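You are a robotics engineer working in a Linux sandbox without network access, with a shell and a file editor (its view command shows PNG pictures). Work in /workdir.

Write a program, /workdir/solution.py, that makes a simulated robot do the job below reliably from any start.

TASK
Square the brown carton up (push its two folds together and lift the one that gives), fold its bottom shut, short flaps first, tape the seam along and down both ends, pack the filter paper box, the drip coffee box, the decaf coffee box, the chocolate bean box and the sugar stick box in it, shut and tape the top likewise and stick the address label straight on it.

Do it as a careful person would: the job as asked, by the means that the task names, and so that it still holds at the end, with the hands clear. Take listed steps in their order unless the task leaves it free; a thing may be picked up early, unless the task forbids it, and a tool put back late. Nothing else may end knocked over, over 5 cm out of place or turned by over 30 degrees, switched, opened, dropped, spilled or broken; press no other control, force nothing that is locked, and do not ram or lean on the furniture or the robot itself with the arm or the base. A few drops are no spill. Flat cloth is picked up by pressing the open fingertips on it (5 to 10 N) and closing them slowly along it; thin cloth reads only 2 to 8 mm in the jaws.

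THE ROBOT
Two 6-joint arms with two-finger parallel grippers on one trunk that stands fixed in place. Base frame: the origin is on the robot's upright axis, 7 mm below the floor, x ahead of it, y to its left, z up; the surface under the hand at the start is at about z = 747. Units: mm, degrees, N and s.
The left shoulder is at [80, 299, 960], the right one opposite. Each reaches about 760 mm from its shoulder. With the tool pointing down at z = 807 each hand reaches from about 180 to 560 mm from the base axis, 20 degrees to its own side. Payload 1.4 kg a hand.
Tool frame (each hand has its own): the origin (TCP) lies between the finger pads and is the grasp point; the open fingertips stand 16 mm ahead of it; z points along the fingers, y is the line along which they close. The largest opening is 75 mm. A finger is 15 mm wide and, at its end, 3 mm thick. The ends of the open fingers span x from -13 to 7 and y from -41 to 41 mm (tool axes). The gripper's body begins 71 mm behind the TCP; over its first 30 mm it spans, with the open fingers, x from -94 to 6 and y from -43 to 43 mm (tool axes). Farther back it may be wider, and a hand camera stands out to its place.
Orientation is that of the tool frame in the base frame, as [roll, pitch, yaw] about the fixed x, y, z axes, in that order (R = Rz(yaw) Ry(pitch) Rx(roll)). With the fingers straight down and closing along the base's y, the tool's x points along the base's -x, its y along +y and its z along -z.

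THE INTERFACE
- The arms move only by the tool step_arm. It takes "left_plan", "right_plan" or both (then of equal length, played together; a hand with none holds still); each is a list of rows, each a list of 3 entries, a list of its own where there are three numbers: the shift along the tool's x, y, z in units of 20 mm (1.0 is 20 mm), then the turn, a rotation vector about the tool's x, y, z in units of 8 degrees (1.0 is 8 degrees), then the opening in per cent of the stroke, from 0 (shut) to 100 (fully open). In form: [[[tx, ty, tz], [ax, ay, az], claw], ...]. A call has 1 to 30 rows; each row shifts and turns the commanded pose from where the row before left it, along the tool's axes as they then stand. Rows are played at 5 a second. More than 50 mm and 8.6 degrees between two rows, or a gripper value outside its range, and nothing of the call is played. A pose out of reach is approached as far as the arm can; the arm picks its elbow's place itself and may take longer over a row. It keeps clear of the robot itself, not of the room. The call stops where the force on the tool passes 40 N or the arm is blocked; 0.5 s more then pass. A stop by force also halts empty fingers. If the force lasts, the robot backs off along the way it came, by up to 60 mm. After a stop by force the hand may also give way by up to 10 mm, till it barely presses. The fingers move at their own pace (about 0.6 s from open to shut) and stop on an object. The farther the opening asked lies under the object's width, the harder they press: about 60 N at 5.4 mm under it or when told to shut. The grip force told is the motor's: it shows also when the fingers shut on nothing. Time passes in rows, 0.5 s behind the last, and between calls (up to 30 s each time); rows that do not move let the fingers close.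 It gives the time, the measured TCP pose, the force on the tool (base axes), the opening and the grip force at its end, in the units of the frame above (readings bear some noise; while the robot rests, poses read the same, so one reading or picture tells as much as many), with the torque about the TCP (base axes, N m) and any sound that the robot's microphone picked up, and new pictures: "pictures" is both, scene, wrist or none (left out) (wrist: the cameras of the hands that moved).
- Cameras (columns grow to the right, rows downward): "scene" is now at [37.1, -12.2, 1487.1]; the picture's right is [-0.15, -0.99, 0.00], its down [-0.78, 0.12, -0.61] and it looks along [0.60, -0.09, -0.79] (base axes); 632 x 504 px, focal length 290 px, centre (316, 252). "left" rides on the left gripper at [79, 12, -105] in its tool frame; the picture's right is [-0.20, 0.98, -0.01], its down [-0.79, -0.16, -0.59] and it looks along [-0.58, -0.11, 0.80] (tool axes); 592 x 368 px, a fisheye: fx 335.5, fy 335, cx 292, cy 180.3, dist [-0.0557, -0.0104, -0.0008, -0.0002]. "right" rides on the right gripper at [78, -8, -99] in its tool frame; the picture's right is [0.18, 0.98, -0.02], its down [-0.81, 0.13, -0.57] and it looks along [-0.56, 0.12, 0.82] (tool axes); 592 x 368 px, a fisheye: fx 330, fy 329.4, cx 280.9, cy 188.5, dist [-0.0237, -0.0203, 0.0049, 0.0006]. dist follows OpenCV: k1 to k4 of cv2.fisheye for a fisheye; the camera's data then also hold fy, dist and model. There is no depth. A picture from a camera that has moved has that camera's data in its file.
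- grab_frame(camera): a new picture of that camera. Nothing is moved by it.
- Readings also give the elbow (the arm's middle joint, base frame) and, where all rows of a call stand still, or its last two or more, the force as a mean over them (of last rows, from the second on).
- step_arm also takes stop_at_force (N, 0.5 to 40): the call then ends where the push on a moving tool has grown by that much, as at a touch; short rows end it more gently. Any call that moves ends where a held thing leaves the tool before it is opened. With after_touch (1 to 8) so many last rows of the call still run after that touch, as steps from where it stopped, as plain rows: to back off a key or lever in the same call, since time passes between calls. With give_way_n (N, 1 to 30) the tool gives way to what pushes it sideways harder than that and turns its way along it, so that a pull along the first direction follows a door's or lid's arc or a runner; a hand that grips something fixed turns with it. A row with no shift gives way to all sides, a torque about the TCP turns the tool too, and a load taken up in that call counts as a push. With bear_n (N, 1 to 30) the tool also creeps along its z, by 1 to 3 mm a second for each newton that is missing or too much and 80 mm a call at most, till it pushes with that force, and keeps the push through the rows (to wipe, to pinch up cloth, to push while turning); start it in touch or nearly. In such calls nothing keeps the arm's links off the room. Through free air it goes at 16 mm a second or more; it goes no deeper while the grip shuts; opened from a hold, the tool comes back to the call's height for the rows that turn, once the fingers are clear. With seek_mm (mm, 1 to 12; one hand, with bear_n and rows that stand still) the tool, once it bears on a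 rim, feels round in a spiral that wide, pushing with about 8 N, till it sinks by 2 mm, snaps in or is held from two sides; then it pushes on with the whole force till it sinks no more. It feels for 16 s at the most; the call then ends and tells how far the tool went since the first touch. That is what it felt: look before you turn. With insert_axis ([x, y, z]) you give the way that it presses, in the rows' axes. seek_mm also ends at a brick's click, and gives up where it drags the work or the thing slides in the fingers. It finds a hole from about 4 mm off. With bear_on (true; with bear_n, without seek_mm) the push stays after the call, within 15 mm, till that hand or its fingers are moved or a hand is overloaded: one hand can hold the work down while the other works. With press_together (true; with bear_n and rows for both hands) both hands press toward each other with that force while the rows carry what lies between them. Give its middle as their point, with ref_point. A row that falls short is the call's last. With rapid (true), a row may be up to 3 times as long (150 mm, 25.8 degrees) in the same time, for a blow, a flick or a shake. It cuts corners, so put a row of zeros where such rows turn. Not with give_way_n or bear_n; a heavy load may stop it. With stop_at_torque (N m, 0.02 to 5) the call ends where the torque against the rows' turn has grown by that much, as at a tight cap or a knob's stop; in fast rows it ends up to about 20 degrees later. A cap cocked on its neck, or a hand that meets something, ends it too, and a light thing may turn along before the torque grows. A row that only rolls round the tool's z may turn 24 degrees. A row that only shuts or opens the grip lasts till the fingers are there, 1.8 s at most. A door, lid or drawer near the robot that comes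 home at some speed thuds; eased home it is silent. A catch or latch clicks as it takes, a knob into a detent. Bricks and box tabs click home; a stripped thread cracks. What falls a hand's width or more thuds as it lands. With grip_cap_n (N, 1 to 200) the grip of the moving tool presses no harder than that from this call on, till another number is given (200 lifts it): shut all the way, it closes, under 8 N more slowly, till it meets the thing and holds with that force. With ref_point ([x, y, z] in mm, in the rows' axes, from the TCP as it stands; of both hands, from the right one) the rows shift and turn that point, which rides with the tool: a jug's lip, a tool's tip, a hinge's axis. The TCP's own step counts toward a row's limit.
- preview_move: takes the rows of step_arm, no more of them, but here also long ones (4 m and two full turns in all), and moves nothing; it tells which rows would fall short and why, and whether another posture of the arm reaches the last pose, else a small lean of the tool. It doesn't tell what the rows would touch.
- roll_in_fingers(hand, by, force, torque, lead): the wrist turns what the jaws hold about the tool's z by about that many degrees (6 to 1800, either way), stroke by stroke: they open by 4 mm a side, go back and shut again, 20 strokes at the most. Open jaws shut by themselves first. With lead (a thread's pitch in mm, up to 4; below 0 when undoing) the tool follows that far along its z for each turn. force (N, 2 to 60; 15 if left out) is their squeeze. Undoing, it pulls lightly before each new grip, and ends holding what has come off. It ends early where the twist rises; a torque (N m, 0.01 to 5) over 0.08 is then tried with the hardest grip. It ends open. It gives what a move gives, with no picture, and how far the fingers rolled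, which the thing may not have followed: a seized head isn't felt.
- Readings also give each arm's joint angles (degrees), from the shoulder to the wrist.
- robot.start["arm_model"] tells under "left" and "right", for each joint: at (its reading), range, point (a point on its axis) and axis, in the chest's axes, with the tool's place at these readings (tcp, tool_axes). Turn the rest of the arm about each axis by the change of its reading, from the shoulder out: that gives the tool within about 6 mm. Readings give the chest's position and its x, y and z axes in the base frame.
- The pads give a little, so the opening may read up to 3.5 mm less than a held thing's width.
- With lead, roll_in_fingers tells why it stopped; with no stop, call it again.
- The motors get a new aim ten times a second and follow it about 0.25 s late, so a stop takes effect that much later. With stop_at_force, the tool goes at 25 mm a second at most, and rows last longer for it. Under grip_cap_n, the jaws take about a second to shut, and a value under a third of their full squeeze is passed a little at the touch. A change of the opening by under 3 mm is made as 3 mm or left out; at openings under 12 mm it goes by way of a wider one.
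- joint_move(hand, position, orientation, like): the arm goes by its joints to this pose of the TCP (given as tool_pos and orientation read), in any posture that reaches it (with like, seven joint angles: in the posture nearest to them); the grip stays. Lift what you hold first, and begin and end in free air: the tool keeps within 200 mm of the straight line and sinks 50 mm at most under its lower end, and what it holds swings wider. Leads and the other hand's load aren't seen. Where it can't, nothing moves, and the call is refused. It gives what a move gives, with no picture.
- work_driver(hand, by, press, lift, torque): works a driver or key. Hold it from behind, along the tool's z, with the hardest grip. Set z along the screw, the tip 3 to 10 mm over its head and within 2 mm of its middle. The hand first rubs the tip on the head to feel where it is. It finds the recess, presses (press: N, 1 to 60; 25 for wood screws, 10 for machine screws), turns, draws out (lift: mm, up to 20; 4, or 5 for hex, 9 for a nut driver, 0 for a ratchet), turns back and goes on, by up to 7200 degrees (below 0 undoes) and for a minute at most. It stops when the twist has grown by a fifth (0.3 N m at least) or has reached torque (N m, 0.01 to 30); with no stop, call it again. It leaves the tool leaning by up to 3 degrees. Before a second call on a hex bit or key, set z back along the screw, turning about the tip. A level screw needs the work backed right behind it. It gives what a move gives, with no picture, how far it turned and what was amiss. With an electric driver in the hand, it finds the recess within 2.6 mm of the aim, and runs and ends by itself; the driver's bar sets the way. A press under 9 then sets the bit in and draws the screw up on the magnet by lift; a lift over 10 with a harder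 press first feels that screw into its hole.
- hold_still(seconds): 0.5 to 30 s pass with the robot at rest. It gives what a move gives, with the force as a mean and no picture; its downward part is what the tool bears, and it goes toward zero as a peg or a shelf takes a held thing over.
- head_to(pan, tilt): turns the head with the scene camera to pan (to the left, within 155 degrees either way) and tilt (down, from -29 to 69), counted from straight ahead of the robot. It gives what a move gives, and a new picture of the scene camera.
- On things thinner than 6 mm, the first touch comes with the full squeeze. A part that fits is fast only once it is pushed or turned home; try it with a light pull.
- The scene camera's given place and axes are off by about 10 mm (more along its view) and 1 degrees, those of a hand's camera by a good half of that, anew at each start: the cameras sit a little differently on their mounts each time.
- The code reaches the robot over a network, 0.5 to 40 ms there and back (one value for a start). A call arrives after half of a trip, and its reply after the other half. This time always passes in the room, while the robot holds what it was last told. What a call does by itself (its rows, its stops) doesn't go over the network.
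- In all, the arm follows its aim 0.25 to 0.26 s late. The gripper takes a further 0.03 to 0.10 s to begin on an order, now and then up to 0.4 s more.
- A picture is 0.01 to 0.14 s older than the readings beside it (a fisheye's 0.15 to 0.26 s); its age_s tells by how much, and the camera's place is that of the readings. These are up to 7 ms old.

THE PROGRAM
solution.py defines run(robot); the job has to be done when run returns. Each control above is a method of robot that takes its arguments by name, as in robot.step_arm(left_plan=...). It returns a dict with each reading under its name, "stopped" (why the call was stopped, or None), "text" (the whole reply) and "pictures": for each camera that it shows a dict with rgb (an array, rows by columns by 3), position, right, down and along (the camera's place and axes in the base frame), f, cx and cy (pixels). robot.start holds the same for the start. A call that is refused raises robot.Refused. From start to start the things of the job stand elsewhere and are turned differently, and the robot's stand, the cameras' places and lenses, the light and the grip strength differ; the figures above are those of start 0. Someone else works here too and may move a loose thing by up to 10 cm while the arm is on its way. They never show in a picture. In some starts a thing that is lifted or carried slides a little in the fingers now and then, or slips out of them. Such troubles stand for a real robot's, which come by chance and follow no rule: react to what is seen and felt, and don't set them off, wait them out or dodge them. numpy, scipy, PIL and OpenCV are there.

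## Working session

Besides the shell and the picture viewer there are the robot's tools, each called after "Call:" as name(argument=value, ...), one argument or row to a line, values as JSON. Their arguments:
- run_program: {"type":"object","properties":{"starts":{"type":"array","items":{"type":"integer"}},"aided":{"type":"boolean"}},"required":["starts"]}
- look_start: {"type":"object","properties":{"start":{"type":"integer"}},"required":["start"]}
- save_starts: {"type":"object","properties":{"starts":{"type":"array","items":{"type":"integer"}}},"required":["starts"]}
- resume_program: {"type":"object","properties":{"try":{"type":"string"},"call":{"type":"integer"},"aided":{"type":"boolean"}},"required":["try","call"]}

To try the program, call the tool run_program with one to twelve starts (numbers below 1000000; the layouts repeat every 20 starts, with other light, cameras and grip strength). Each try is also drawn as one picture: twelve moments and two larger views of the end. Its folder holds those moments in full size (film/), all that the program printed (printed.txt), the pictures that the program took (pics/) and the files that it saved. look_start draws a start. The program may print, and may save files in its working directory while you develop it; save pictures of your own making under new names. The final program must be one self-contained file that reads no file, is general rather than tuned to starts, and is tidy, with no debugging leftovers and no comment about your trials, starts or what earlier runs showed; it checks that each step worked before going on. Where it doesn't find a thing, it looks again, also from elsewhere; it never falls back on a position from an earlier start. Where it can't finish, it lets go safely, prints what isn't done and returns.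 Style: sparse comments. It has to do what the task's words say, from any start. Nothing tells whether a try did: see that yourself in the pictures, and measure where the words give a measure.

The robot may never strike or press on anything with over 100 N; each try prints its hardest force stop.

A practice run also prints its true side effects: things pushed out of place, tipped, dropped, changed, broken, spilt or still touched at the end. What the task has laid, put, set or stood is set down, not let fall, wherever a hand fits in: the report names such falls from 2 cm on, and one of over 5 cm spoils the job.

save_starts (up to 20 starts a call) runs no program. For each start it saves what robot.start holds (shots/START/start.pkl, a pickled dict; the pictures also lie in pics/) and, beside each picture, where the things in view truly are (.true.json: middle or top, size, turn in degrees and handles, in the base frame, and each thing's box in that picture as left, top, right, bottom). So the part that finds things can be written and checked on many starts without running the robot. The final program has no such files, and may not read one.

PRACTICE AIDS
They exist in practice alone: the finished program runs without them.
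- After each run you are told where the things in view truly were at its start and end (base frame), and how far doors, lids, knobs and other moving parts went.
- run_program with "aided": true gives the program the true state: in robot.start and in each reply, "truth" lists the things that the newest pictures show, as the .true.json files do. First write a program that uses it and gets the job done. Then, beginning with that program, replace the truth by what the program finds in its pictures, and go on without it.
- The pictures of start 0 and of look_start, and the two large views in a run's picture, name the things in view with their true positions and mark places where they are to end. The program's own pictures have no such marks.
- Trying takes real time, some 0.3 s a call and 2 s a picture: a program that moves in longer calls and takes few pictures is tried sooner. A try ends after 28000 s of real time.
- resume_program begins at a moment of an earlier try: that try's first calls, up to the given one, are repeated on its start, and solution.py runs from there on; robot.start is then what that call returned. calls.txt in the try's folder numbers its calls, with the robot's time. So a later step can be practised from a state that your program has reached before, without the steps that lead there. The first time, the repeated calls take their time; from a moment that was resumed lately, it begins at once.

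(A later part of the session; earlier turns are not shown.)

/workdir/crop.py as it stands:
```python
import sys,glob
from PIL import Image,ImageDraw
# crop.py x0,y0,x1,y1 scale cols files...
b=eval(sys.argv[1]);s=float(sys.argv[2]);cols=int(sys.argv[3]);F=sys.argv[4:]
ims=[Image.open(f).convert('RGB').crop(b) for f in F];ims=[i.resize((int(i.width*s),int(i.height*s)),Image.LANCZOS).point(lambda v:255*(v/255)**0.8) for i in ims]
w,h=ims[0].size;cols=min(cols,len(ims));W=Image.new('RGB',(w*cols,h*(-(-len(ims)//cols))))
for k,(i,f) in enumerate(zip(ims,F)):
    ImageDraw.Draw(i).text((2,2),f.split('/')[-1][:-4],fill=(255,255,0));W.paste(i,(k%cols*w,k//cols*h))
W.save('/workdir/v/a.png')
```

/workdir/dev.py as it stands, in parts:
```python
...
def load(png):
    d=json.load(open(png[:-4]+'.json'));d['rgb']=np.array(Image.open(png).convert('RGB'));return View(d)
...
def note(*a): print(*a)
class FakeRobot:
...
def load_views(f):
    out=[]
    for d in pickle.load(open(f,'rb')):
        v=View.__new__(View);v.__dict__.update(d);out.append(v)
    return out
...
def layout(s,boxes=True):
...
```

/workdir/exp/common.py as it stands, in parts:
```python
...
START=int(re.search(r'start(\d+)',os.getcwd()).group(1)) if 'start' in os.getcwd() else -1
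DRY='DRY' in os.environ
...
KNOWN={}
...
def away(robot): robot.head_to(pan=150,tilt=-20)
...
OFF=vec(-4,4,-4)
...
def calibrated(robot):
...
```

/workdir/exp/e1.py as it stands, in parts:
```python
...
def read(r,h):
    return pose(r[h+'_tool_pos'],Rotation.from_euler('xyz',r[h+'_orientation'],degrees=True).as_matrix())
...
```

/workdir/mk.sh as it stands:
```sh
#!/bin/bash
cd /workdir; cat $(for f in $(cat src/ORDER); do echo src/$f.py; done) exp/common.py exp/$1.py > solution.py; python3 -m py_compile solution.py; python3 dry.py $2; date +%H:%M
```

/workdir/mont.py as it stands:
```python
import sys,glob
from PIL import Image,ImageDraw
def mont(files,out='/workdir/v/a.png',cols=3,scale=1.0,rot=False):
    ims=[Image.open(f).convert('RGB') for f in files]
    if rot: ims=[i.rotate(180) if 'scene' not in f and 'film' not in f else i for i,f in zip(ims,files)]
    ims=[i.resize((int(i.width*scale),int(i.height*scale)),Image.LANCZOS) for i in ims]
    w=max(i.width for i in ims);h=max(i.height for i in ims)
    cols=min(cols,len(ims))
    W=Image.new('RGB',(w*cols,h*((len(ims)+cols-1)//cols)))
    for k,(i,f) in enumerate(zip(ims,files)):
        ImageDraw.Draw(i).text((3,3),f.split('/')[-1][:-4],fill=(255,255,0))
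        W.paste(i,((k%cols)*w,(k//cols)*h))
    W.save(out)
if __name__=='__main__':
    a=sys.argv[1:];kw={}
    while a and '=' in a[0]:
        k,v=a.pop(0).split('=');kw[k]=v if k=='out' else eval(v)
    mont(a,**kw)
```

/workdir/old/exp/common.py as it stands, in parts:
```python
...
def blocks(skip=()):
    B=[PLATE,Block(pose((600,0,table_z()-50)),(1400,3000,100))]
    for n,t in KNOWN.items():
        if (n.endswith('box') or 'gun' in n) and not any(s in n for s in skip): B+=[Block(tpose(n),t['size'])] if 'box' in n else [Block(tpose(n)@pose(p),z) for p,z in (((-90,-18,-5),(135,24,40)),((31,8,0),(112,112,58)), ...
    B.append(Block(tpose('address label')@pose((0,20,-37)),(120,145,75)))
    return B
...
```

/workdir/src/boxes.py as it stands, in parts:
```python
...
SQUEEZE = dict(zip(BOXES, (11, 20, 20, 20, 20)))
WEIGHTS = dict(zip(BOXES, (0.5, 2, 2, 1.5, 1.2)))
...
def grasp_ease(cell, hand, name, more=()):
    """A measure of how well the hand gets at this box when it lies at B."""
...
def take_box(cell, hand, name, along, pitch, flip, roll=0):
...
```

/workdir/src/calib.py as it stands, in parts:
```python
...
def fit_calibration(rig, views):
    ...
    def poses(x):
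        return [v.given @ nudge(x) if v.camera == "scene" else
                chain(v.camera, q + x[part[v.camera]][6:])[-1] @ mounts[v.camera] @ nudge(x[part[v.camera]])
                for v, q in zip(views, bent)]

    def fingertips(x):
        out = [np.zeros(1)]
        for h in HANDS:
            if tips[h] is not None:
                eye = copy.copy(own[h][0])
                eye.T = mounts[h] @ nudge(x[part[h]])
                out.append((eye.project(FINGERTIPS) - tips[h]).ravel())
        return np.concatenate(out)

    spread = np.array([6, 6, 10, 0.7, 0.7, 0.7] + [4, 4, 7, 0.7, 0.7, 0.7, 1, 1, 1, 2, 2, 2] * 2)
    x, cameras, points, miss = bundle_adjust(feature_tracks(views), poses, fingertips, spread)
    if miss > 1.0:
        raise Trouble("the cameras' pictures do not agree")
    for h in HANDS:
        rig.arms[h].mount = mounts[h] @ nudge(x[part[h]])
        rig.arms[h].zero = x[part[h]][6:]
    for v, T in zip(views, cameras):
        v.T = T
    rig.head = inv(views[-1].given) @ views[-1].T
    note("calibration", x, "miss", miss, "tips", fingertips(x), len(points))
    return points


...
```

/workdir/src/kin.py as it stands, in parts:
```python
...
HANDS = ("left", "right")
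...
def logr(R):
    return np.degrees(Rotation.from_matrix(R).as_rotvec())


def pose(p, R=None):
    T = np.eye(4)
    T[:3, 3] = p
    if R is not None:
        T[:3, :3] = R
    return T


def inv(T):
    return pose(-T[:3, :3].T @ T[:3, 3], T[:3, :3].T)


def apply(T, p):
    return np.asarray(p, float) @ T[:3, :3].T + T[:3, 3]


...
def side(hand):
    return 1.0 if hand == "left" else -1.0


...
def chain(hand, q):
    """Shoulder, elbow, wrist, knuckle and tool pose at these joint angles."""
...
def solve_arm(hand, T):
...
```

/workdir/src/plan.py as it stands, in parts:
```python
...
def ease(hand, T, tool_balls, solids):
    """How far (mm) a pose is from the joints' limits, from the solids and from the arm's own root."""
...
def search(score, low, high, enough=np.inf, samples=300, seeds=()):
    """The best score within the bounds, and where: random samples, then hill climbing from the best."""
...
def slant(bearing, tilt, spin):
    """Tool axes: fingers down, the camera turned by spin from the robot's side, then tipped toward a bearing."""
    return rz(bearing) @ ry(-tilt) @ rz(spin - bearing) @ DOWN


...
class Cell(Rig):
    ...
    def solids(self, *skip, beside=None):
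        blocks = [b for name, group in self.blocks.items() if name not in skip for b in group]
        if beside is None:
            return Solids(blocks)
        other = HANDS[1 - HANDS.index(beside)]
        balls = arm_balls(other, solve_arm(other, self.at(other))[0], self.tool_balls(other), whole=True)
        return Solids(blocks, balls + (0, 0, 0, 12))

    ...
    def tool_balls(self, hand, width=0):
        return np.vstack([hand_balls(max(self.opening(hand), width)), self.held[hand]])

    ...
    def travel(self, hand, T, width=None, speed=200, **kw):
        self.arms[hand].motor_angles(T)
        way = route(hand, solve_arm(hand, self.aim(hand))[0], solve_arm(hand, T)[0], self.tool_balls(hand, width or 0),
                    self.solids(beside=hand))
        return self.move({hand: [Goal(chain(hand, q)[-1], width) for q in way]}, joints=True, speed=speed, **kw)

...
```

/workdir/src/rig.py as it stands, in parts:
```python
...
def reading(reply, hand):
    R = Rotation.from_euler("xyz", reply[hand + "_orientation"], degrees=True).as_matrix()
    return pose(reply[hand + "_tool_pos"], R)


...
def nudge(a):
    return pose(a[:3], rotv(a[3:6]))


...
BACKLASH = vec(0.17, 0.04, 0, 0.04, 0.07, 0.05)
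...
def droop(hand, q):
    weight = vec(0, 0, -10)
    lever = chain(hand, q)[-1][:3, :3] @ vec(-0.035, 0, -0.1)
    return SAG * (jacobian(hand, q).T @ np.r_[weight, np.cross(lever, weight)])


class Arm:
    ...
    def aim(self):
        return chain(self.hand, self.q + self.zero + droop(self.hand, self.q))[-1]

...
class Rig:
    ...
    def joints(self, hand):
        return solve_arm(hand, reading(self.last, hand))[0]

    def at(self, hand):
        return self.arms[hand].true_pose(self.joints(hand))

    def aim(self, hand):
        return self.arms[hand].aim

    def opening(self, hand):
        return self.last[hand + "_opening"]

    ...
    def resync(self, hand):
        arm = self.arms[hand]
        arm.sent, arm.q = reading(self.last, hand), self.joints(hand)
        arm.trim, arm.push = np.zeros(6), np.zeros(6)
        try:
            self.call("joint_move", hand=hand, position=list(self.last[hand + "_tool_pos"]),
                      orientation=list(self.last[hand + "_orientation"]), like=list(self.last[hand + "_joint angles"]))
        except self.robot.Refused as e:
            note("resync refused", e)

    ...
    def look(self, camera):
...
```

Call:
resume_program(
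  try="056_start0",
  call=193,
  aided=true,
)

```text
start 0: the program crashed; ended at 720 s after 160 calls; force stops 0; side effects: none; picture: runs/061_start0/film.png
truly, at the start (base frame, mm): brown carton middle [436.0, 54.0, 748.0], turned -94.0 degrees; filter paper box middle [618.0, 102.0, 761.0], turned 123.0 degrees; brown carton inside top [392.0, 57.0, 825.0], turned -94.0 degrees; drip coffee box middle [556.0, 224.0, 767.0], turned -10.0 degrees; decaf coffee box middle [620.0, 367.0, 767.0], turned 90.0 degrees; chocolate bean box middle [439.0, 298.0, 764.0], turned 178.0 degrees; sugar stick box middle [324.0, 360.0, 762.0], turned 8.0 degrees; address label middle [374.0, -428.0, 822.0], turned -94.0 degrees; brown carton back bottom flap middle [338.0, -90.0, 758.0], turned to 0.0 degrees (shut 90.0, open 0.0); brown carton front bottom flap middle [348.0, 60.0, 748.0], turned to 0.0 degrees (shut 90.0, open 0.0); brown carton back wall middle [427.0, -95.0, 758.0], turned to 178.0 degrees (shut 90.0, open 0.0); brown carton left bottom flap middle [354.0, 95.0, 755.0], turned to 0.0 degrees (shut 90.0, open 0.0); brown carton left wall middle [439.0, 89.0, 755.0], turned to 2.0 degrees (shut 90.0, open 0.0); brown carton back top flap middle [516.0, -101.0, 758.0], turned to 0.0 degrees (shut 90.0, open 0.0); brown carton front top flap middle [525.0, 49.0, 748.0], turned to 0.0 degrees (shut 90.0, open 0.0); brown carton left top flap middle [523.0, 84.0, 755.0], turned to 0.0 degrees (shut 90.0, open 0.0)
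truly, at the end (base frame, mm): brown carton middle [571.0, 110.0, 799.0], turned -91.0 degrees; filter paper box middle [502.0, 163.0, 768.0], turned -91.0 degrees; brown carton inside top [495.0, 111.0, 754.0], turned -91.0 degrees; drip coffee box middle [518.0, 52.0, 774.0], turned 82.0 degrees; decaf coffee box middle [457.0, 48.0, 780.0], turned -89.0 degrees; chocolate bean box middle [362.0, 471.0, 764.0], turned 177.0 degrees; sugar stick box middle [324.0, 360.0, 762.0], turned 8.0 degrees; address label middle [374.0, -428.0, 822.0], turned -94.0 degrees; label feeder middle [407.0, -430.0, 784.0], turned -94.0 degrees; slate coaster middle [440.0, 673.0, 751.0], turned 35.0 degrees; brown carton left wall middle [495.0, 219.0, 799.0], turned to 87.4 degrees (shut 90.0, open 0.0); brown carton left top flap middle [495.0, 220.0, 884.0], turned to -0.5 degrees (shut 90.0, open 0.0); size sign middle [588.0, 686.0, 782.0], turned -40.0 degrees; brown carton left bottom flap middle [497.0, 181.0, 752.0], turned to 90.0 degrees (shut 90.0, open 0.0); red tape gun middle [472.0, -286.0, 776.0], turned 5.0 degrees; roast sample tin middle [350.0, -766.0, 778.0], turned -94.0 degrees
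truly, parts that move: brown carton back bottom flap turns from 90 (shut) to 0 (open) degrees: 0 at the start, 0 to 90.3 on the way, 90.2 at the end; brown carton front bottom flap turns from 90 (shut) to 0 (open) degrees: 0 at the start, 0 to 90.4 on the way, 90.3 at the end; brown carton back wall turns from 90 (shut) to 0 (open) degrees: 178 at the start, 92.6 to 178 on the way, 92.6 at the end; brown carton left bottom flap turns from 90 (shut) to 0 (open) degrees: 0 at the start, 0 to 90.9 on the way, 90 at the end; brown carton left wall turns from 90 (shut) to 0 (open) degrees: 2 at the start, 2 to 87.4 on the way, 87.4 at the end; brown carton back top flap turns from 90 (shut) to 0 (open) degrees: 0 at the start, 0 to 1.3 on the way, 1.1 at the end; brown carton front top flap turns from 90 (shut) to 0 (open) degrees: 0 at the start, 0 to 0.5 on the way, 0.3 at the end; brown carton left top flap turns from 90 (shut) to 0 (open) degrees: 0 at the start, -0.5 to 1.1 on the way, -0.5 at the end
Traceback (most recent call last):
  File "solution.py", line 1690, in run
    for n in BOXES: pack_box(R,n)
                    ~~~~~~~~^^^^^
  File "solution.py", line 1557, in pack_box
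    take_box(cell, "left", name, *grasp, max((-1, 1), key=lambda flip: measure(B, *grasp, flip)))
    ~~~~~~~~^^^^^^^^^^^^^^^^^^^^^^^^^^^^^^^^^^^^^^^^^^^^^^^^^^^^^^^^^^^^^^^^^^^^^^^^^^^^^^^^^^^^^
  File "solution.py", line 1431, in take_box
    cell.go(hand, raised(T, 50), speed=60)
    ~~~~~~~^^^^^^^^^^^^^^^^^^^^^^^^^^^^^^^
  File "solution.py", line 356, in go
    return self.move({hand: Goal(T, width, push)}, **kw)
           ~~~~~~~~~^^^^^^^^^^^^^^^^^^^^^^^^^^^^^^^^^^^^
  File "solution.py", line 353, in move
    return self.play(paths, **kw)
           ~~~~~~~~~^^^^^^^^^^^^^
  File "solution.py", line 309, in play
    raise Trouble(reply["stopped"] or "an arm fell short of its goal")
<run_path>.Trouble: stopped in row 4 (left hand): the held thing left the tool; the commanded pose is now the measured one
```

```bash
cd /workdir && ./L 1 190 | sed 's/ [bflr]bf=[0-9]*//g; s/bw=[0-9]* //' | grep -v -e ^grip
```

```text
runs/061_start0
carton [494.3  59. ] 5.0 off [ 0.8 -0.1] 0 tilt 180
stand left 10 [21.9 76.5 14.2]
up t=456 l[445 171 912] e[8 -1 6] F[1 0 8] o3  C[513  51 818] y-93 t97 
carton [437.5  55.5] -3.0 off [22.5 -4.5] -3 tilt 90
shift chocolate bean box left 45 [-19.   27.7   0.1  -4.6  -1.    0.  340.  480.    0. ]
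    choco [-2.  4. -4.] 1 tilt 1
    choco [7. 0. 0.] 0 tilt 0
shift drip coffee box left 38 [ 20.6  17.6  -0.9   5.1  -1.    0.  490.  430.  -75. ]
    drip  [ 1. -1. -2.] -1 tilt 1
    drip  [-3.  9.  0.] -1 tilt 0
shift filter paper box left 14 [  1.4  37.8   0.9   1.5   0.8  -0.4 250.8 472.3 -91.6]
    filte [ 1. -2. -3.] 0 tilt 0
    filte [ 3. 11.  0.] 1 tilt 0
left []
carton [482. 130.] -5.0 off [23.1 -4.8] -3 tilt 90
CK q0 061_start0 call 265
pack filter paper box 8 [39. -9.] 8
    filte [-1.  9.  0.] 1 tilt 1
in t=592 l[480 145 775] e[-2 1 -2] F[0 0 0] o54  C[563 122 799] y-95 t90 
carton [482. 130.] -5.0 off [0. 0.] 0 tilt 90
    filte [ 7. 56. 21.] 89 tilt 0
pack drip coffee box 7 [15.5 43.4] 7
    drip  [2. 8. 2.] -2 tilt 1
in t=632 l[509 52 787] e[3 -1 3] F[1 0 0] o51  C[571 112 799] y-90 t90 
carton [490.5 113.5] 0.0 off [  9.9 -15.7] 5 tilt 90
    drip  [ 24. -56.  27.] 82 tilt 0
pack decaf coffee box 5 [ 0.  32.6] -110
shift decaf coffee box left 19 [-10.5  44.4  -0.5 -12.   -1.    0.  590.  430.   75. ]
    decaf [ 0. -5. -5.] 1 tilt 1
    decaf [  4. -11.   0.] 1 tilt 0
pack decaf coffee box 5 [-0.2 32.6] 5
    decaf [-2. -6.  2.] -1 tilt 1
in t=695 l[469 52 814] e[11 -3 32] F[0 3 13] o51  C[571 111 799] y-91 t90 
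carton [490.5 111.5] -1.0 off [ 0. -2.] -1 tilt 90
    decaf [-36. -60.  33.] -88 tilt 90
pack chocolate bean box 9 [ 11.2 -16.4] 9
  !call 352 stopped in row 4 (left hand): the held thing left the tool; the commanded pose is now the 
```

```bash
cd /workdir && grep ^grip runs/061_start0/log.txt | cut -c1-70; ls runs/061_start0/pics/*.png | tail -22 | tr '\n' ' '; python3 mont.py cols=2 $(ls runs/061_start0/pics/*left.png | tail -6)
```

```text
grip t=472 l[413 302 766] e[-3 0 -2] F[-1 1 2] o50  C[518  51 799] y-9
grip t=494 l[572 249 770] e[-3 -2 -4] F[2 0 2] o52  C[518  51 799] y-9
grip t=522 l[616 100 764] e[-3 -2 -2] F[0 0 2] o54  C[518  51 799] y-9
grip t=576 l[256 430 762] e[-5 0 -4] F[0 0 0] o54  C[563 122 799] y-95
grip t=614 l[491 450 767] e[-3 0 -5] F[0 -1 1] o51  C[563 122 799] y-9
grip t=656 l[610 362 771] e[-4 2 -7] F[-2 0 0] o55  C[571 112 799] y-9
grip t=679 l[598 434 765] e[-4 4 -7] F[-2 0 0] o51  C[571 112 799] y-9
grip t=717 l[355 478 763] e[-3 -2 -3] F[-1 -1 0] o48  C[571 110 799] y
runs/061_start0/pics/328_left.png runs/061_start0/pics/334_scene.png runs/061_start0/pics/337_scene.png runs/061_start0/pics/338_left.png runs/061_start0/pics/340_scene.png runs/061_start0/pics/346_scene.png runs/061_start0/pics/348_left.png runs/061_start0/pics/355_scene.png runs/061_start0/pics/358_scene.png runs/061_start0/pics/359_left.png runs/061_start0/pics/361_scene.png runs/061_start0/pics/368_scene.png runs/061_start0/pics/370_left.png runs/061_start0/pics/375_left.png runs/061_start0/pics/377_scene.png runs/061_start0/pics/384_scene.png runs/061_start0/pics/386_left.png runs/061_start0/pics/392_scene.png runs/061_start0/pics/395_scene.png runs/061_start0/pics/396_left.png runs/061_start0/pics/398_scene.png runs/061_start0/pics/405_scene.png 
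```

View /workdir/v/a.png

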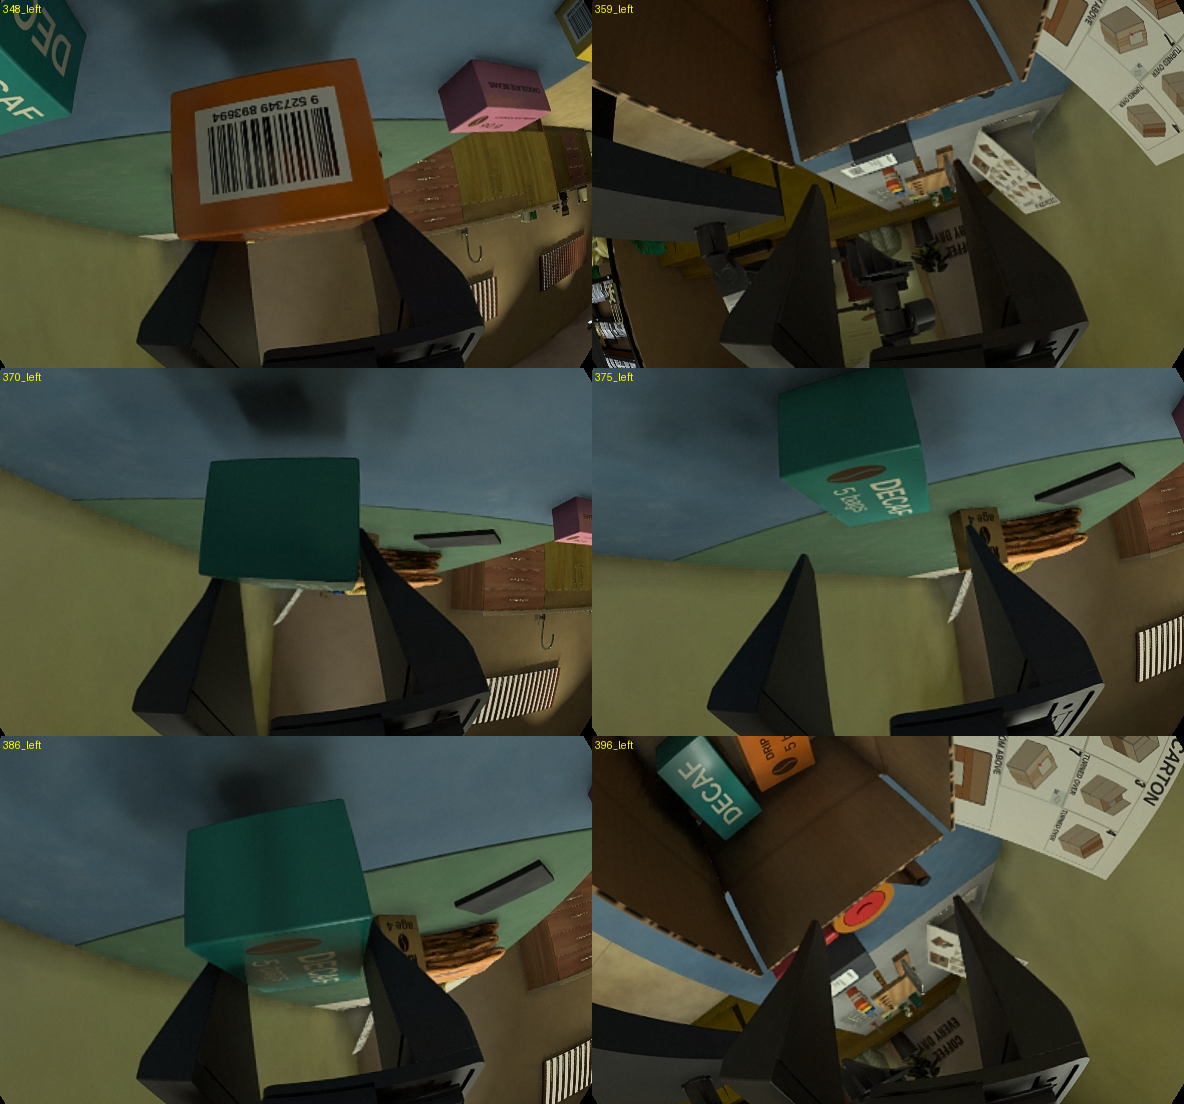

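```bash
cd /workdir && tail -6 runs/061_start0/calls.txt | cut -c1-420; ls runs/061_start0 runs/061_start0/film; python3 crop.py 180,170,380,370 3 2 runs/061_start0/pics/{337,355,358,392}_scene.png
```

```text
348 713.1 s step_arm
349 714.6 s step_arm
350 716.7 s step_arm
351 716.7 s grab_frame
352 719.6 s step_arm
353 720.3 s joint_move
runs/061_start0:
calls.txt
film
film.png
log.txt
pics
printed.txt
solution.py

runs/061_start0/film:
00_421s.png
01_456s.png
02_460s.png
03_484s.png
04_522s.png
05_566s.png
06_591s.png
07_614s.png
08_644s.png
09_679s.png
10_701s.png
11_720s.png
```

View /workdir/v/a.png

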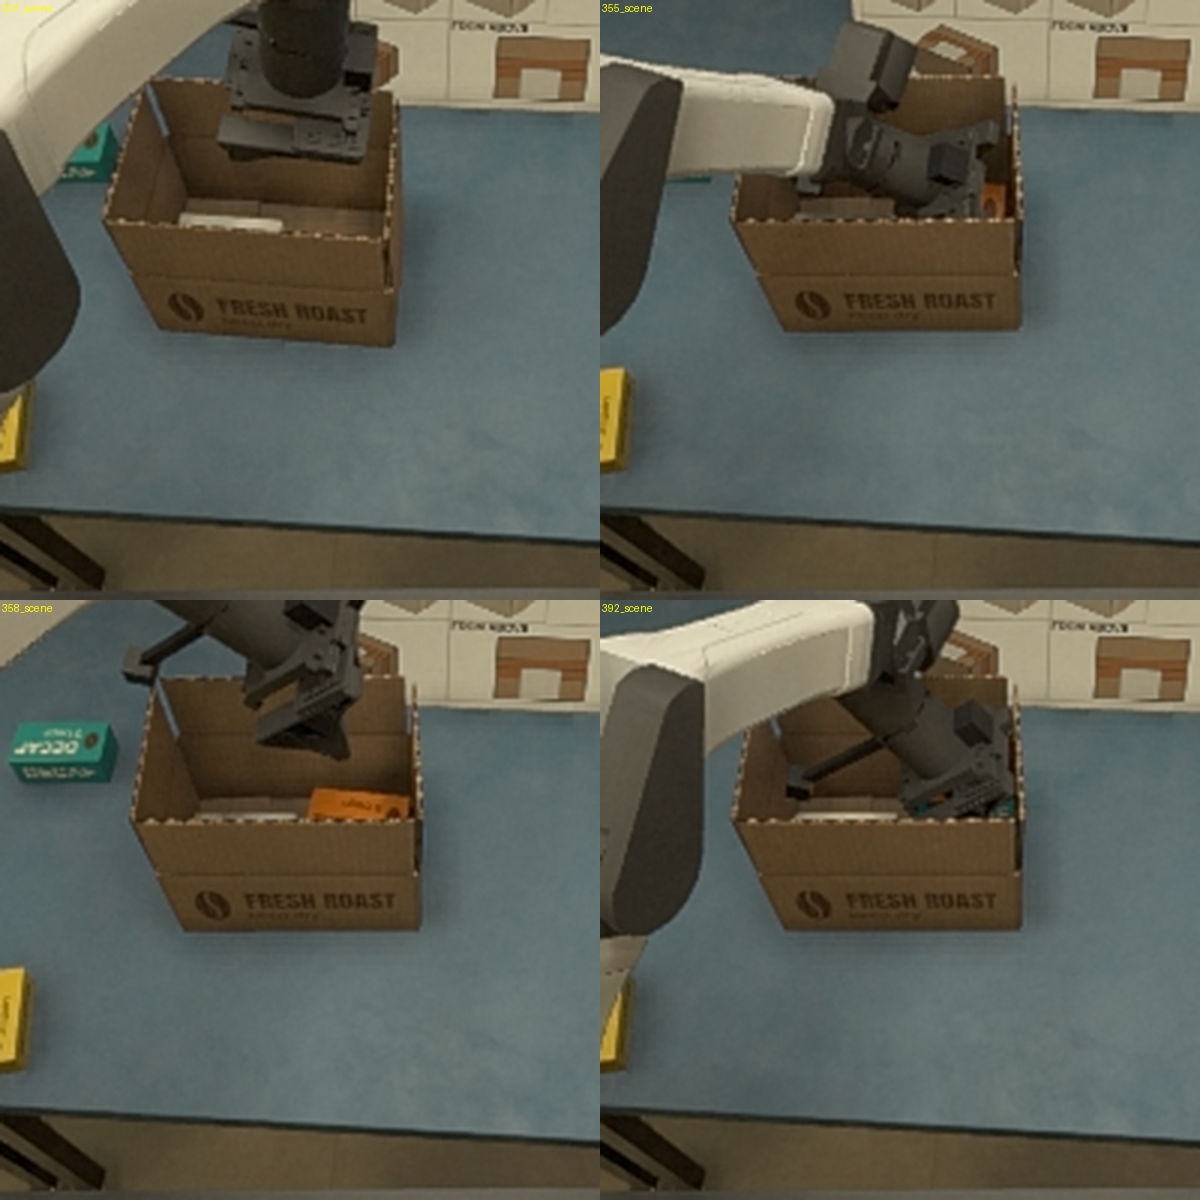

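```bash
cd /workdir
cat > exp/e42.py <<'EOF'
def run(robot):
    R=calibrated(robot);n='sugar stick box';SQUEEZE[n]=40;WEIGHTS[n]=0
    m=grasp_ease(R,'left',n);B=R.blocks[n][0].T
    val,v=search(lambda v:m(B,0,*v,0),(-10,-1),(45,1),15,40)
    g=take_box(R,'left',n,0,*v)
    dice=np.random.default_rng(1);Q=[]
    while len(Q)<36:
        T=pose((dice.uniform(300,560),dice.uniform(-30,450),R.table+dice.uniform(70,260)),slant(dice.uniform(-120,120),dice.uniform(0,75),dice.uniform(-180,180)))
        if ease('left',T,R.tool_balls('left'),R.solids(beside='left'))>20: Q.append(solve_arm('left',T)[0])
    q=R.joints('left');out=[]
    while Q:
        q=Q.pop(int(np.argmin([np.abs(p-q).sum() for p in Q])))
        R.travel('left',chain('left',q)[-1],dwell=2)
        V=R.look('left');out.append(dict(q=V.q,heading=V.heading,at=R.at('left'),aim=R.aim('left'),g=g,t=KNOWN[n],o=R.opening('left'),view=V.__dict__))
        pickle.dump(out,open('/workdir/cal/%d_marker%s.pkl'%(START,'_dry'*DRY),'wb'))
    away(robot)
EOF
./mk.sh e42 | tail -2; python3 dry.py 15 | tail -1
```

```text
dry ok
04:09
dry ok
```

Call:
run_program(
  starts=[0,15],
  aided=true,
)

```text
start 0: the program crashed; ended at 15 s after 10 calls; force stops 0; side effects: none; picture: runs/062_start0/film.png
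truly, at the start (base frame, mm): brown carton middle [436.0, 54.0, 748.0], turned -94.0 degrees; filter paper box middle [618.0, 102.0, 761.0], turned 123.0 degrees; brown carton inside top [392.0, 57.0, 825.0], turned -94.0 degrees; drip coffee box middle [556.0, 224.0, 767.0], turned -10.0 degrees; decaf coffee box middle [620.0, 367.0, 767.0], turned 90.0 degrees; chocolate bean box middle [439.0, 298.0, 764.0], turned 178.0 degrees; sugar stick box middle [324.0, 360.0, 762.0], turned 8.0 degrees; address label middle [374.0, -428.0, 822.0], turned -94.0 degrees; brown carton back bottom flap middle [338.0, -90.0, 758.0], turned to 0.0 degrees (shut 90.0, open 0.0); brown carton front bottom flap middle [348.0, 60.0, 748.0], turned to 0.0 degrees (shut 90.0, open 0.0); brown carton back wall middle [427.0, -95.0, 758.0], turned to 178.0 degrees (shut 90.0, open 0.0); brown carton left bottom flap middle [354.0, 95.0, 755.0], turned to 0.0 degrees (shut 90.0, open 0.0); brown carton left wall middle [439.0, 89.0, 755.0], turned to 2.0 degrees (shut 90.0, open 0.0); brown carton back top flap middle [516.0, -101.0, 758.0], turned to 0.0 degrees (shut 90.0, open 0.0); brown carton front top flap middle [525.0, 49.0, 748.0], turned to 0.0 degrees (shut 90.0, open 0.0); brown carton left top flap middle [523.0, 84.0, 755.0], turned to 0.0 degrees (shut 90.0, open 0.0)
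truly, at the end (base frame, mm): brown carton middle [436.0, 54.0, 748.0], turned -94.0 degrees; filter paper box middle [618.0, 102.0, 761.0], turned 123.0 degrees; brown carton inside top [392.0, 57.0, 825.0], turned -94.0 degrees; drip coffee box middle [556.0, 224.0, 767.0], turned -10.0 degrees; decaf coffee box middle [620.0, 367.0, 767.0], turned 90.0 degrees; chocolate bean box middle [439.0, 298.0, 764.0], turned 178.0 degrees; sugar stick box middle [323.0, 424.0, 762.0], turned 2.0 degrees; address label middle [374.0, -428.0, 822.0], turned -94.0 degrees; label feeder middle [407.0, -430.0, 784.0], turned -94.0 degrees; brown carton left bottom flap middle [354.0, 95.0, 755.0], turned to 0.0 degrees (shut 90.0, open 0.0); brown carton left wall middle [439.0, 89.0, 755.0], turned to 2.0 degrees (shut 90.0, open 0.0); brown carton front bottom flap middle [348.0, 60.0, 748.0], turned to 0.0 degrees (shut 90.0, open 0.0); red tape gun middle [468.0, -283.0, 776.0], turned 6.0 degrees; slate coaster middle [440.0, 673.0, 751.0], turned 35.0 degrees; brown carton left top flap middle [523.0, 84.0, 755.0], turned to 0.0 degrees (shut 90.0, open 0.0); roast sample tin middle [350.0, -766.0, 778.0], turned -94.0 degrees
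truly, parts that move: brown carton back bottom flap turns from 90 (shut) to 0 (open) degrees: 0 at the start, 0 to 0 on the way, 0 at the end; brown carton front bottom flap turns from 90 (shut) to 0 (open) degrees: 0 at the start, 0 to 0 on the way, 0 at the end; brown carton back wall turns from 90 (shut) to 0 (open) degrees: 178 at the start, 178 to 178 on the way, 178 at the end; brown carton left bottom flap turns from 90 (shut) to 0 (open) degrees: 0 at the start, 0 to 0 on the way, 0 at the end; brown carton left wall turns from 90 (shut) to 0 (open) degrees: 2 at the start, 2 to 2 on the way, 2 at the end; brown carton back top flap turns from 90 (shut) to 0 (open) degrees: 0 at the start, 0 to 0 on the way, 0 at the end; brown carton front top flap turns from 90 (shut) to 0 (open) degrees: 0 at the start, 0 to 0 on the way, 0 at the end; brown carton left top flap turns from 90 (shut) to 0 (open) degrees: 0 at the start, 0 to 0 on the way, 0 at the end
Traceback (most recent call last):
  File "solution.py", line 1688, in run
    g=take_box(R,'left',n,0,*v)
  File "solution.py", line 1428, in take_box
    raise Trouble("the %s hand missed the %s" % (hand, name))
<run_path>.Trouble: the left hand missed the sugar stick box

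start 15: the program ran to its end; ended at 119 s after 86 calls; force stops 0; side effects: mo sugar is still touched; picture: runs/062_start15/film.png
truly, at the start (base frame, mm): brown carton middle [404.0, 87.0, 743.0], turned -77.0 degrees; filter paper box middle [512.0, 452.0, 755.0], turned -61.0 degrees; brown carton inside top [360.0, 77.0, 819.0], turned -77.0 degrees; drip coffee box middle [732.0, 356.0, 761.0], turned -79.0 degrees; decaf coffee box middle [548.0, 263.0, 761.0], turned 20.0 degrees; chocolate bean box middle [644.0, 258.0, 758.0], turned 92.0 degrees; sugar stick box middle [351.0, 238.0, 756.0], turned 174.0 degrees; address label middle [441.0, -405.0, 816.0], turned -101.0 degrees; brown carton back bottom flap middle [351.0, -79.0, 752.0], turned to 0.0 degrees (shut 90.0, open 0.0); brown carton front bottom flap middle [317.0, 67.0, 743.0], turned to 0.0 degrees (shut 90.0, open 0.0); brown carton left bottom flap middle [313.0, 102.0, 749.0], turned to 0.0 degrees (shut 90.0, open 0.0); brown carton back wall middle [438.0, -59.0, 752.0], turned to 178.0 degrees (shut 90.0, open 0.0); brown carton left wall middle [396.0, 121.0, 749.0], turned to 2.0 degrees (shut 90.0, open 0.0); brown carton left top flap middle [479.0, 140.0, 749.0], turned to 0.0 degrees (shut 90.0, open 0.0); brown carton back top flap middle [524.0, -39.0, 752.0], turned to 0.0 degrees (shut 90.0, open 0.0); brown carton front top flap middle [490.0, 107.0, 743.0], turned to 0.0 degrees (shut 90.0, open 0.0)
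truly, at the end (base frame, mm): brown carton inside top [360.0, 77.0, 819.0], turned -77.0 degrees; sugar stick box middle [309.0, -2.0, 838.0], turned 25.0 degrees; address label middle [441.0, -405.0, 816.0], turned -101.0 degrees; brown carton front bottom flap middle [317.0, 67.0, 743.0], turned to 0.0 degrees (shut 90.0, open 0.0); brown carton back bottom flap middle [351.0, -79.0, 752.0], turned to 0.0 degrees (shut 90.0, open 0.0); brown carton left bottom flap middle [313.0, 102.0, 749.0], turned to 0.0 degrees (shut 90.0, open 0.0); brown carton right bottom flap middle [363.0, -113.0, 745.0], turned to -0.0 degrees (shut 90.0, open 0.0); brown carton back wall middle [438.0, -59.0, 752.0], turned to 178.0 degrees (shut 90.0, open 0.0); brown carton left wall middle [396.0, 121.0, 749.0], turned to 2.0 degrees (shut 90.0, open 0.0); brown carton right wall middle [446.0, -94.0, 745.0], turned to 2.0 degrees (shut 90.0, open 0.0); brown carton front top flap middle [490.0, 107.0, 743.0], turned to 0.0 degrees (shut 90.0, open 0.0); brown carton left top flap middle [479.0, 140.0, 749.0], turned to 0.0 degrees (shut 90.0, open 0.0); brown carton back top flap middle [524.0, -39.0, 752.0], turned to 0.0 degrees (shut 90.0, open 0.0); brown carton right top flap middle [528.0, -74.0, 745.0], turned to -0.0 degrees (shut 90.0, open 0.0); label feeder middle [474.0, -411.0, 778.0], turned -101.0 degrees; red tape gun middle [521.0, -237.0, 770.0], turned 8.0 degrees
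truly, parts that move: brown carton back bottom flap turns from 90 (shut) to 0 (open) degrees: 0 at the start, 0 to 0 on the way, 0 at the end; brown carton front bottom flap turns from 90 (shut) to 0 (open) degrees: 0 at the start, 0 to 0 on the way, 0 at the end; brown carton left bottom flap turns from 90 (shut) to 0 (open) degrees: 0 at the start, 0 to 0 on the way, 0 at the end; brown carton back wall turns from 90 (shut) to 0 (open) degrees: 178 at the start, 178 to 178 on the way, 178 at the end; brown carton left wall turns from 90 (shut) to 0 (open) degrees: 2 at the start, 2 to 2 on the way, 2 at the end; brown carton left top flap turns from 90 (shut) to 0 (open) degrees: 0 at the start, 0 to 0 on the way, 0 at the end; brown carton back top flap turns from 90 (shut) to 0 (open) degrees: 0 at the start, 0 to 0 on the way, 0 at the end; brown carton front top flap turns from 90 (shut) to 0 (open) degrees: 0 at the start, 0 to 0 on the way, 0 at the end
```

```bash
cd /workdir && cat > /tmp/a.py <<'EOF'
exec(open('/workdir/dev.py').read())
D=pickle.load(open('cal/15_marker.pkl','rb'));cal=pickle.load(open('cal/15.pkl','rb'))
print(D[3]['t']);zero=cal['left'][0];print(zero)
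P=np.array([d['t']['centre'] for d in D],float);m0=inv(D[0]['g'])[:3,3]
def model(x,d):
    q=d['q'];return apply(nudge(x[:6]),apply(chain('left',q+zero+x[9:15]+droop('left',q)*(1+x[15:21])-(BACKLASH+x[21:27])*d['heading'])[-1],m0+x[6:9])-(430,150,850))+(430,150,850)
for name,free in (('shift',[0,1,2]),('shift+marker',[0,1,2,6,7,8]),('rigid+marker',range(9)),('+zeros',list(range(9))+[10,11,12,13]),('+sag',list(range(9))+[10,11,12,13,16,17,18,19]),('+backlash',list(range(9))+[10,11,12,13,16,17,18,19,21,22,23,24,25])):
    free=list(free)
    def res(y):
        x=np.zeros(27);x[free]=y;return (P-[model(x,d) for d in D]).ravel()
    r=least_squares(res,np.zeros(len(free)));e=r.fun.reshape(-1,3)
    print(name,r.x.round(1),'rms',e.std(0),'max',np.abs(e).max(0))
EOF
python3 /tmp/a.py
```

```text
{'name': 'sugar stick box', 'centre': [518.0, 273.0, 953.0], 'size': [85.0, 40.0, 30.0], 'yaw': 81.0, 'tilt': 38, 'foot_top_z': [924.0, 982.0]}
[ 0.88  0.37 -0.49 -0.55  0.08  0.18]
shift [-0.6  4.2  2.6] rms [5.17 5.09 3.95] max [ 7.95 10.27  8.28]
shift+marker [-2.3  4.9  2.3 -8.1  0.1  0.4] rms [2.02 1.23 1.01] max [4.37 3.29 2.45]
rigid+marker [-0.9  5.5  3.  -0.1 -0.6  0.9 -8.4 -0.1  0.6] rms [0.43 0.46 0.43] max [0.86 1.06 0.94]
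+zeros [-1.   5.6  1.1 -0.  -0.4  0.9 -8.3 -0.1  0.5 -0.4  0.2 -0.1 -0. ] rms [0.41 0.45 0.38] max [0.8  1.05 0.93]
+sag [-1.   5.7  1.1 -0.  -0.4  0.9 -8.3 -0.1  0.9 -0.6  0.2 -0.1 -0.   0.4 -0.5  0.3  0.4] rms [0.4  0.45 0.38] max [0.77 1.01 0.91]
+backlash [-0.9  5.5  2.1 -0.  -0.4  0.9 -8.3 -0.1  1.1 -0.4  0.3 -0.2  0.   0.1 -0.8  0.6  0.7 -0.  -0.   0.  -0.  -0. ] rms [0.36 0.38 0.35] max [0.8  0.79 1.03]
```

```bash
cd /workdir
ls cal | head -12 | tr '\n' ' '; cat > /tmp/a.py <<'EOF'
exec(open('/workdir/dev.py').read())
Z=[]
for s in range(20):
    c=pickle.load(open(f'cal/{s}.pkl','rb'));Z.append(np.r_[c['head'][:3,3],logr(c['head'][:3,:3]),c['left'][0],c['right'][0]])
Z=np.array(Z);print(Z.mean(0));print(Z.std(0));print(Z[15])
for s in (15,0,11,19,3):
    V=load_views(f'cal/{s}_views.pkl');R=Rig(FakeRobot(s));note=lambda *a:0
    t=time.time();P=fit_calibration(R,V);c=layout(s)
    m=(np.abs(P[:,2]-c.table)<15)&(P[:,0]<900)&(np.abs(P[:,1])<900);Q=P[m]
    r=least_squares(lambda x:Q[:,2]-x[0]-(Q[:,:2]-(430,0))@np.radians(x[1:]),[c.table,0,0],loss='cauchy',f_scale=0.7)
    print(s,len(P),len(Q),r.x-(c.table,0,0),np.histogram(r.fun,np.arange(-6,16,2))[0],round(time.time()-t,1))
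EOF
python3 /tmp/a.py
```

```text
0.pkl 0_fitted.pkl 0_marker_dry.pkl 0_truth.json 0_views.pkl 1.pkl 10.pkl 10_fitted.pkl 10_truth.json 10_views.pkl 11.pkl 11_fitted.pkl [ 0.73 -1.23  4.37 -0.6   0.1   0.2   0.12  0.33  0.01  0.05  0.04 -0.34 -0.21  0.49 -0.18  0.74  0.15 -0.23]
[5.6  6.96 9.91 0.61 1.02 0.8  1.17 0.27 0.35 2.02 0.91 2.67 1.16 0.29 0.36 1.59 1.37 2.28]
[-0.67  0.72 -3.73 -0.37  0.43  0.69  0.88  0.37 -0.49 -0.55  0.08  0.18 -1.1   0.45 -0.18  1.05 -0.65 -2.55]
15 479 170 [ 9.67 -0.55  0.28] [ 2  3 78 70  5  6  2  0  0  0] 7.4
0 448 200 [ 6.57 -1.48 -0.05] [ 5  4 80 79  7  4  8  0  4  4] 6.9
11 370 152 [10.74 -0.96  0.13] [ 0  5 73 68  2  3  0  0  0  0] 7.3
19 405 151 [8.94 0.25 0.02] [ 3  6 64 65  5  1  0  0  0  0] 7.5
3 518 167 [ 8.17 -0.28 -0.4 ] [ 1  5 74 70  4  5  0  2  1  0] 7.5
```

```bash
cd /workdir && cat > /tmp/a.py <<'EOF'
exec(open('/workdir/dev.py').read())
import inspect
src=open('src/calib.py').read()
src=src.replace('chain(v.camera, q + x[part[v.camera]][6:])[-1] @ mounts','pose(x[30:33] if v.camera=="left" else x[33:36]) @ chain(v.camera, q + x[part[v.camera]][6:])[-1] @ mounts')
src=src.replace('1, 1, 1, 2, 2, 2] * 2)','0.5, 0.5, 0.5, 2, 2, 2] * 2+[5]*6)').replace('note("calibration", x, "miss", miss, "tips", fingertips(x), len(points))','print(x[:6].round(1),x[12:15],x[24:27],x[30:].round(1),round(miss,2))')
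exec(src)
for s in (15,0,11,19,3,4,5,6):
    V=load_views(f'cal/{s}_views.pkl');R=Rig(FakeRobot(s));note=lambda *a:0
    c=pickle.load(open(f'cal/{s}.pkl','rb'));print(s,c['left'][0][:3],c['right'][0][:3],R.last['chest position'],np.array(R.last['chest axes'])[0])
    P=fit_calibration(R,V)
EOF
python3 /tmp/a.py
```

```text
15 [ 0.88  0.37 -0.49] [-1.1   0.45 -0.18] [0.0, 0.0, 959.9] [1. 0. 0.]
[-2.1  1.7 -2.8 -0.4 -0.   0.1] [ 0.03  0.33 -0.28] [-0.41  0.28 -0.11] [-4.8  0.9  0.3  3.6  3.1 -1.5] 0.26
0 [-0.52  1.05 -0.26] [ 1.18  0.99 -0.65] [0.1, 0.1, 960.1] [ 1. -0.  0.]
[ 3.3 -0.  11.8 -1.5 -0.7  0.4] [-0.07  0.65  0.05] [ 0.22  0.83 -0.21] [ 8.6 -4.  -2.1  0.9  2.2  0.5] 0.27
11 [-0.15  0.18  0.1 ] [-0.55  0.62  0.07] [0.1, 0.1, 959.9] [ 1. -0.  0.]
[15.9  7.2 11.1 -0.3  0.5  0.1] [-0.41  0.26  0.26] [-0.19  0.41 -0.08] [12.2  3.3  2.5 16.1  2.2 -1.6] 0.26
19 [-1.59  0.16  0.19] [ 1.99  0.1  -0.51] [-0.0, -0.0, 959.9] [ 1. -0.  0.]
[ 3.7 -6.2 10.  -1.2 -1.2  0.2] [-0.14  0.04  0.17] [ 0.45  0.19 -0.38] [  4.   -2.2  -3.  -12.2  -0.9  -0.5] 0.27
3 [ 2.09  0.19 -0.23] [-1.61  0.73 -0.4 ] [-0.0, -0.0, 960.0] [1. 0. 0.]
[-3.7  2.3 -2.9 -1.3 -0.3  0.9] [0.26 0.23 0.09] [-0.05  0.39 -0.34] [-15.1  -4.2   2.7   3.4  -0.5  -1.7] 0.28
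4 [-0.1   0.04  0.51] [-0.39  0.19  0.35] [-0.1, 0.2, 959.9] [ 1. -0.  0.]
[ 4.5 -5.  -9.6 -0.5  0.5 -0.6] [-0.13  0.2   0.28] [-0.1   0.35  0.08] [ 0.5  1.4 -1.3  2.2 -1.9 -1.6] 0.25
5 [-0.39  0.79  0.35] [-0.33  0.9  -0.03] [-0.2, 0.0, 960.0] [1. 0. 0.]
[-7.9  2.8 -8.8 -0.4 -1.2 -0.1] [0.13 0.8  0.17] [-0.47  0.92 -0.18] [ 5.9  1.4 -0.9  2.1 -2.8 -0.7] 0.25
6 [ 0.62  0.78 -0.54] [ 0.33  0.77 -0.51] [0.1, -0.1, 959.9] [1. 0. 0.]
[-2.  -5.2 16.7 -0.1  1.   0.3] [-0.16  0.39  0.03] [ 0.3   0.4  -0.01] [-4.7 -6.8  0.7 -0.7  2.8  0.7] 0.29
```

```bash
cd /workdir && cat > /tmp/a.py <<'EOF'
exec(open('/workdir/dev.py').read())
for s in (15,11,19,3):
    r=FakeRobot(s).start
    print(s,[(chain(h,np.array(r[h+'_joint angles'])[[0,1,3,4,5,6]]*0+solve_arm(h,reading(r,h))[0])[1]-r[h+'_elbow']).round(1) for h in HANDS])
src=open('src/calib.py').read()
src=src.replace('chain(v.camera, q + x[part[v.camera]][6:])[-1] @ mounts','pose((60,300*side(v.camera),960)) @ nudge(x[30:36] if v.camera=="left" else x[36:42]) @ pose((-60,-300*side(v.camera),-960)) @ chain(v.camera, q + x[part[v.camera]][6:])[-1] @ mounts')
src=src.replace('1, 1, 1, 2, 2, 2] * 2)','0.5, 0.5, 0.5, 2, 2, 2] * 2+[8,8,8,0.5,0.5,0.001]*2)').replace('note("calibration", x, "miss", miss, "tips", fingertips(x), len(points))','print(s,x[12:15].round(1),x[24:27].round(1),x[30:35].round(1),x[36:41].round(1),round(miss,3))')
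exec(src)
for s in range(20):
    V=load_views(f'cal/{s}_views.pkl');R=Rig(FakeRobot(s));note=lambda *a:0
    P=fit_calibration(R,V)
EOF
python3 /tmp/a.py
```

```text
15 [array([0.5, 0.2, 0.5]), array([-0.4,  0.3, -0.3])]
11 [array([ 0.3, -0.2, -0.3]), array([-0.1, -0.2, -0.4])]
19 [array([-0.5,  0.5, -0. ]), array([-0.1,  0.1,  0.5])]
3 [array([0.5, 0.2, 0.2]), array([ 0.2, -0.2, -0.5])]
0 [-0.   0.4  0.1] [ 0.2  0.8 -0.2] [11.  -4.3 -1.3  0.3 -0.9] [ 2.6  1.6  0.2 -0.1 -1. ] 0.266
1 [0.1 0.2 0.2] [ 0.2  0.2 -0.2] [-3.5 -3.7 -1.   0.1 -0.8] [-1.   1.9 -3.4  0.1 -0.6] 0.271
2 [-0.6  0.4  0.1] [-0.5  0.1 -0.1] [ 8.6  1.  -2.1  0.2 -0.8] [ 7.  -3.6 -2.5 -0.  -0.3] 0.261
3 [0.1 0.2 0.1] [ 0.1  0.5 -0.3] [-16.4  -4.1   3.1   0.1  -0.6] [ 3.7 -0.4 -1.8  0.1 -0.8] 0.276
4 [-0.1 -0.   0.3] [-0.1  0.4  0.1] [ 1.4  1.6 -2.3  0.2 -0.4] [ 3.  -2.  -3.9  0.  -0.8] 0.246
5 [0.2 0.5 0.2] [-0.5  0.6 -0.1] [ 7.6  0.9 -1.8  0.3 -0.9] [ 3.5 -3.4 -1.9 -0.2 -0.8] 0.242
6 [-0.2  0.8  0.1] [ 0.3  0.  -0. ] [-4.8 -6.6  1.   0.1 -1.1] [-0.5  2.9  0.5  0.  -0.2] 0.288
7 [-0.3 -0.2  0.2] [-0.  -0.1  0.2] [ 2.1  1.2  0.5  0.2 -0.3] [-3.4 -0.4  1.2  0.  -0.5] 0.248
8 [ 0.3  0.4 -0.1] [ 0.2  0.2 -0.2] [-5.1 -1.8 -2.2  0.  -0.8] [10.4 -1.  -5.8 -0.2 -0.5] 0.271
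9 [-0.5 -0.1  0.1] [-0.   0.4 -0.5] [12.1 -0.2 -0.4  0.3 -0.5] [ 1.  -2.2  1.  -0.1 -0.6] 0.245
10 [-0.7  0.2  0.4] [-0.7  0.8 -0.3] [-5.1 -1.5 -0.9  0.1 -0.8] [-2.7 -7.  -1.  -0.2 -1.1] 0.255
11 [-0.4  0.4  0.3] [-0.2  0.3 -0.1] [14.7  4.   1.8 -0.2 -0.7] [18.7  2.7 -0.4 -0.3 -0.5] 0.259
12 [ 0.2  0.4 -0.2] [ 0.5  0.3 -0.4] [ 1.6 -3.8 -0.7  0.2 -0.8] [-7.  -1.6 -0.2  0.2 -0.5] 0.255
13 [-0.2 -0.2  0.2] [ 0.2  0.4 -0.3] [ 7.2 -1.8 -3.6  0.2 -0.3] [-7.7  0.5 -1.3  0.  -0.4] 0.268
14 [0.  0.5 0. ] [0.3 0.2 0.4] [-8.2  1.5 -2.3  0.1 -1. ] [ 4.1  1.  -2.6  0.2 -0.8] 0.265
15 [-0.  -0.  -0.3] [-0.3  0.5 -0. ] [-4.   0.7 -0.6 -0.  -0.2] [ 5.2  2.7 -1.6 -0.1 -1. ] 0.257
16 [ 0.2  0.7 -0.5] [ 0.   0.6 -0.1] [-17.6   3.5   3.1  -0.   -0.5] [ 9.1 -1.3 -1.6 -0.2 -0.7] 0.265
17 [ 0.2  0.6 -0. ] [-0.1  0.2 -0.2] [ 2.3  0.3 -1.3 -0.  -0.8] [10.1  2.7 -2.  -0.1 -0.3] 0.277
18 [0.3 0.5 0. ] [-0.3  0.3  0.1] [ 6.1  1.5  3.4 -0.  -0.5] [14.8 -2.1  2.5 -0.2 -0.3] 0.273
19 [0.  0.3 0.2] [ 0.3 -0.2 -0.4] [ 5.2 -2.2 -3.4  0.1 -1. ] [-12.8  -0.8  -1.7  -0.1  -0.2] 0.272
numpy/_core/fromnumeric.py:3860: RuntimeWarning: Mean of empty slice.
  return _methods._mean(a, axis=axis, dtype=dtype,
numpy/_core/_methods.py:144: RuntimeWarning: invalid value encountered in scalar divide
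  ret = ret.dtype.type(ret / rcount)
```

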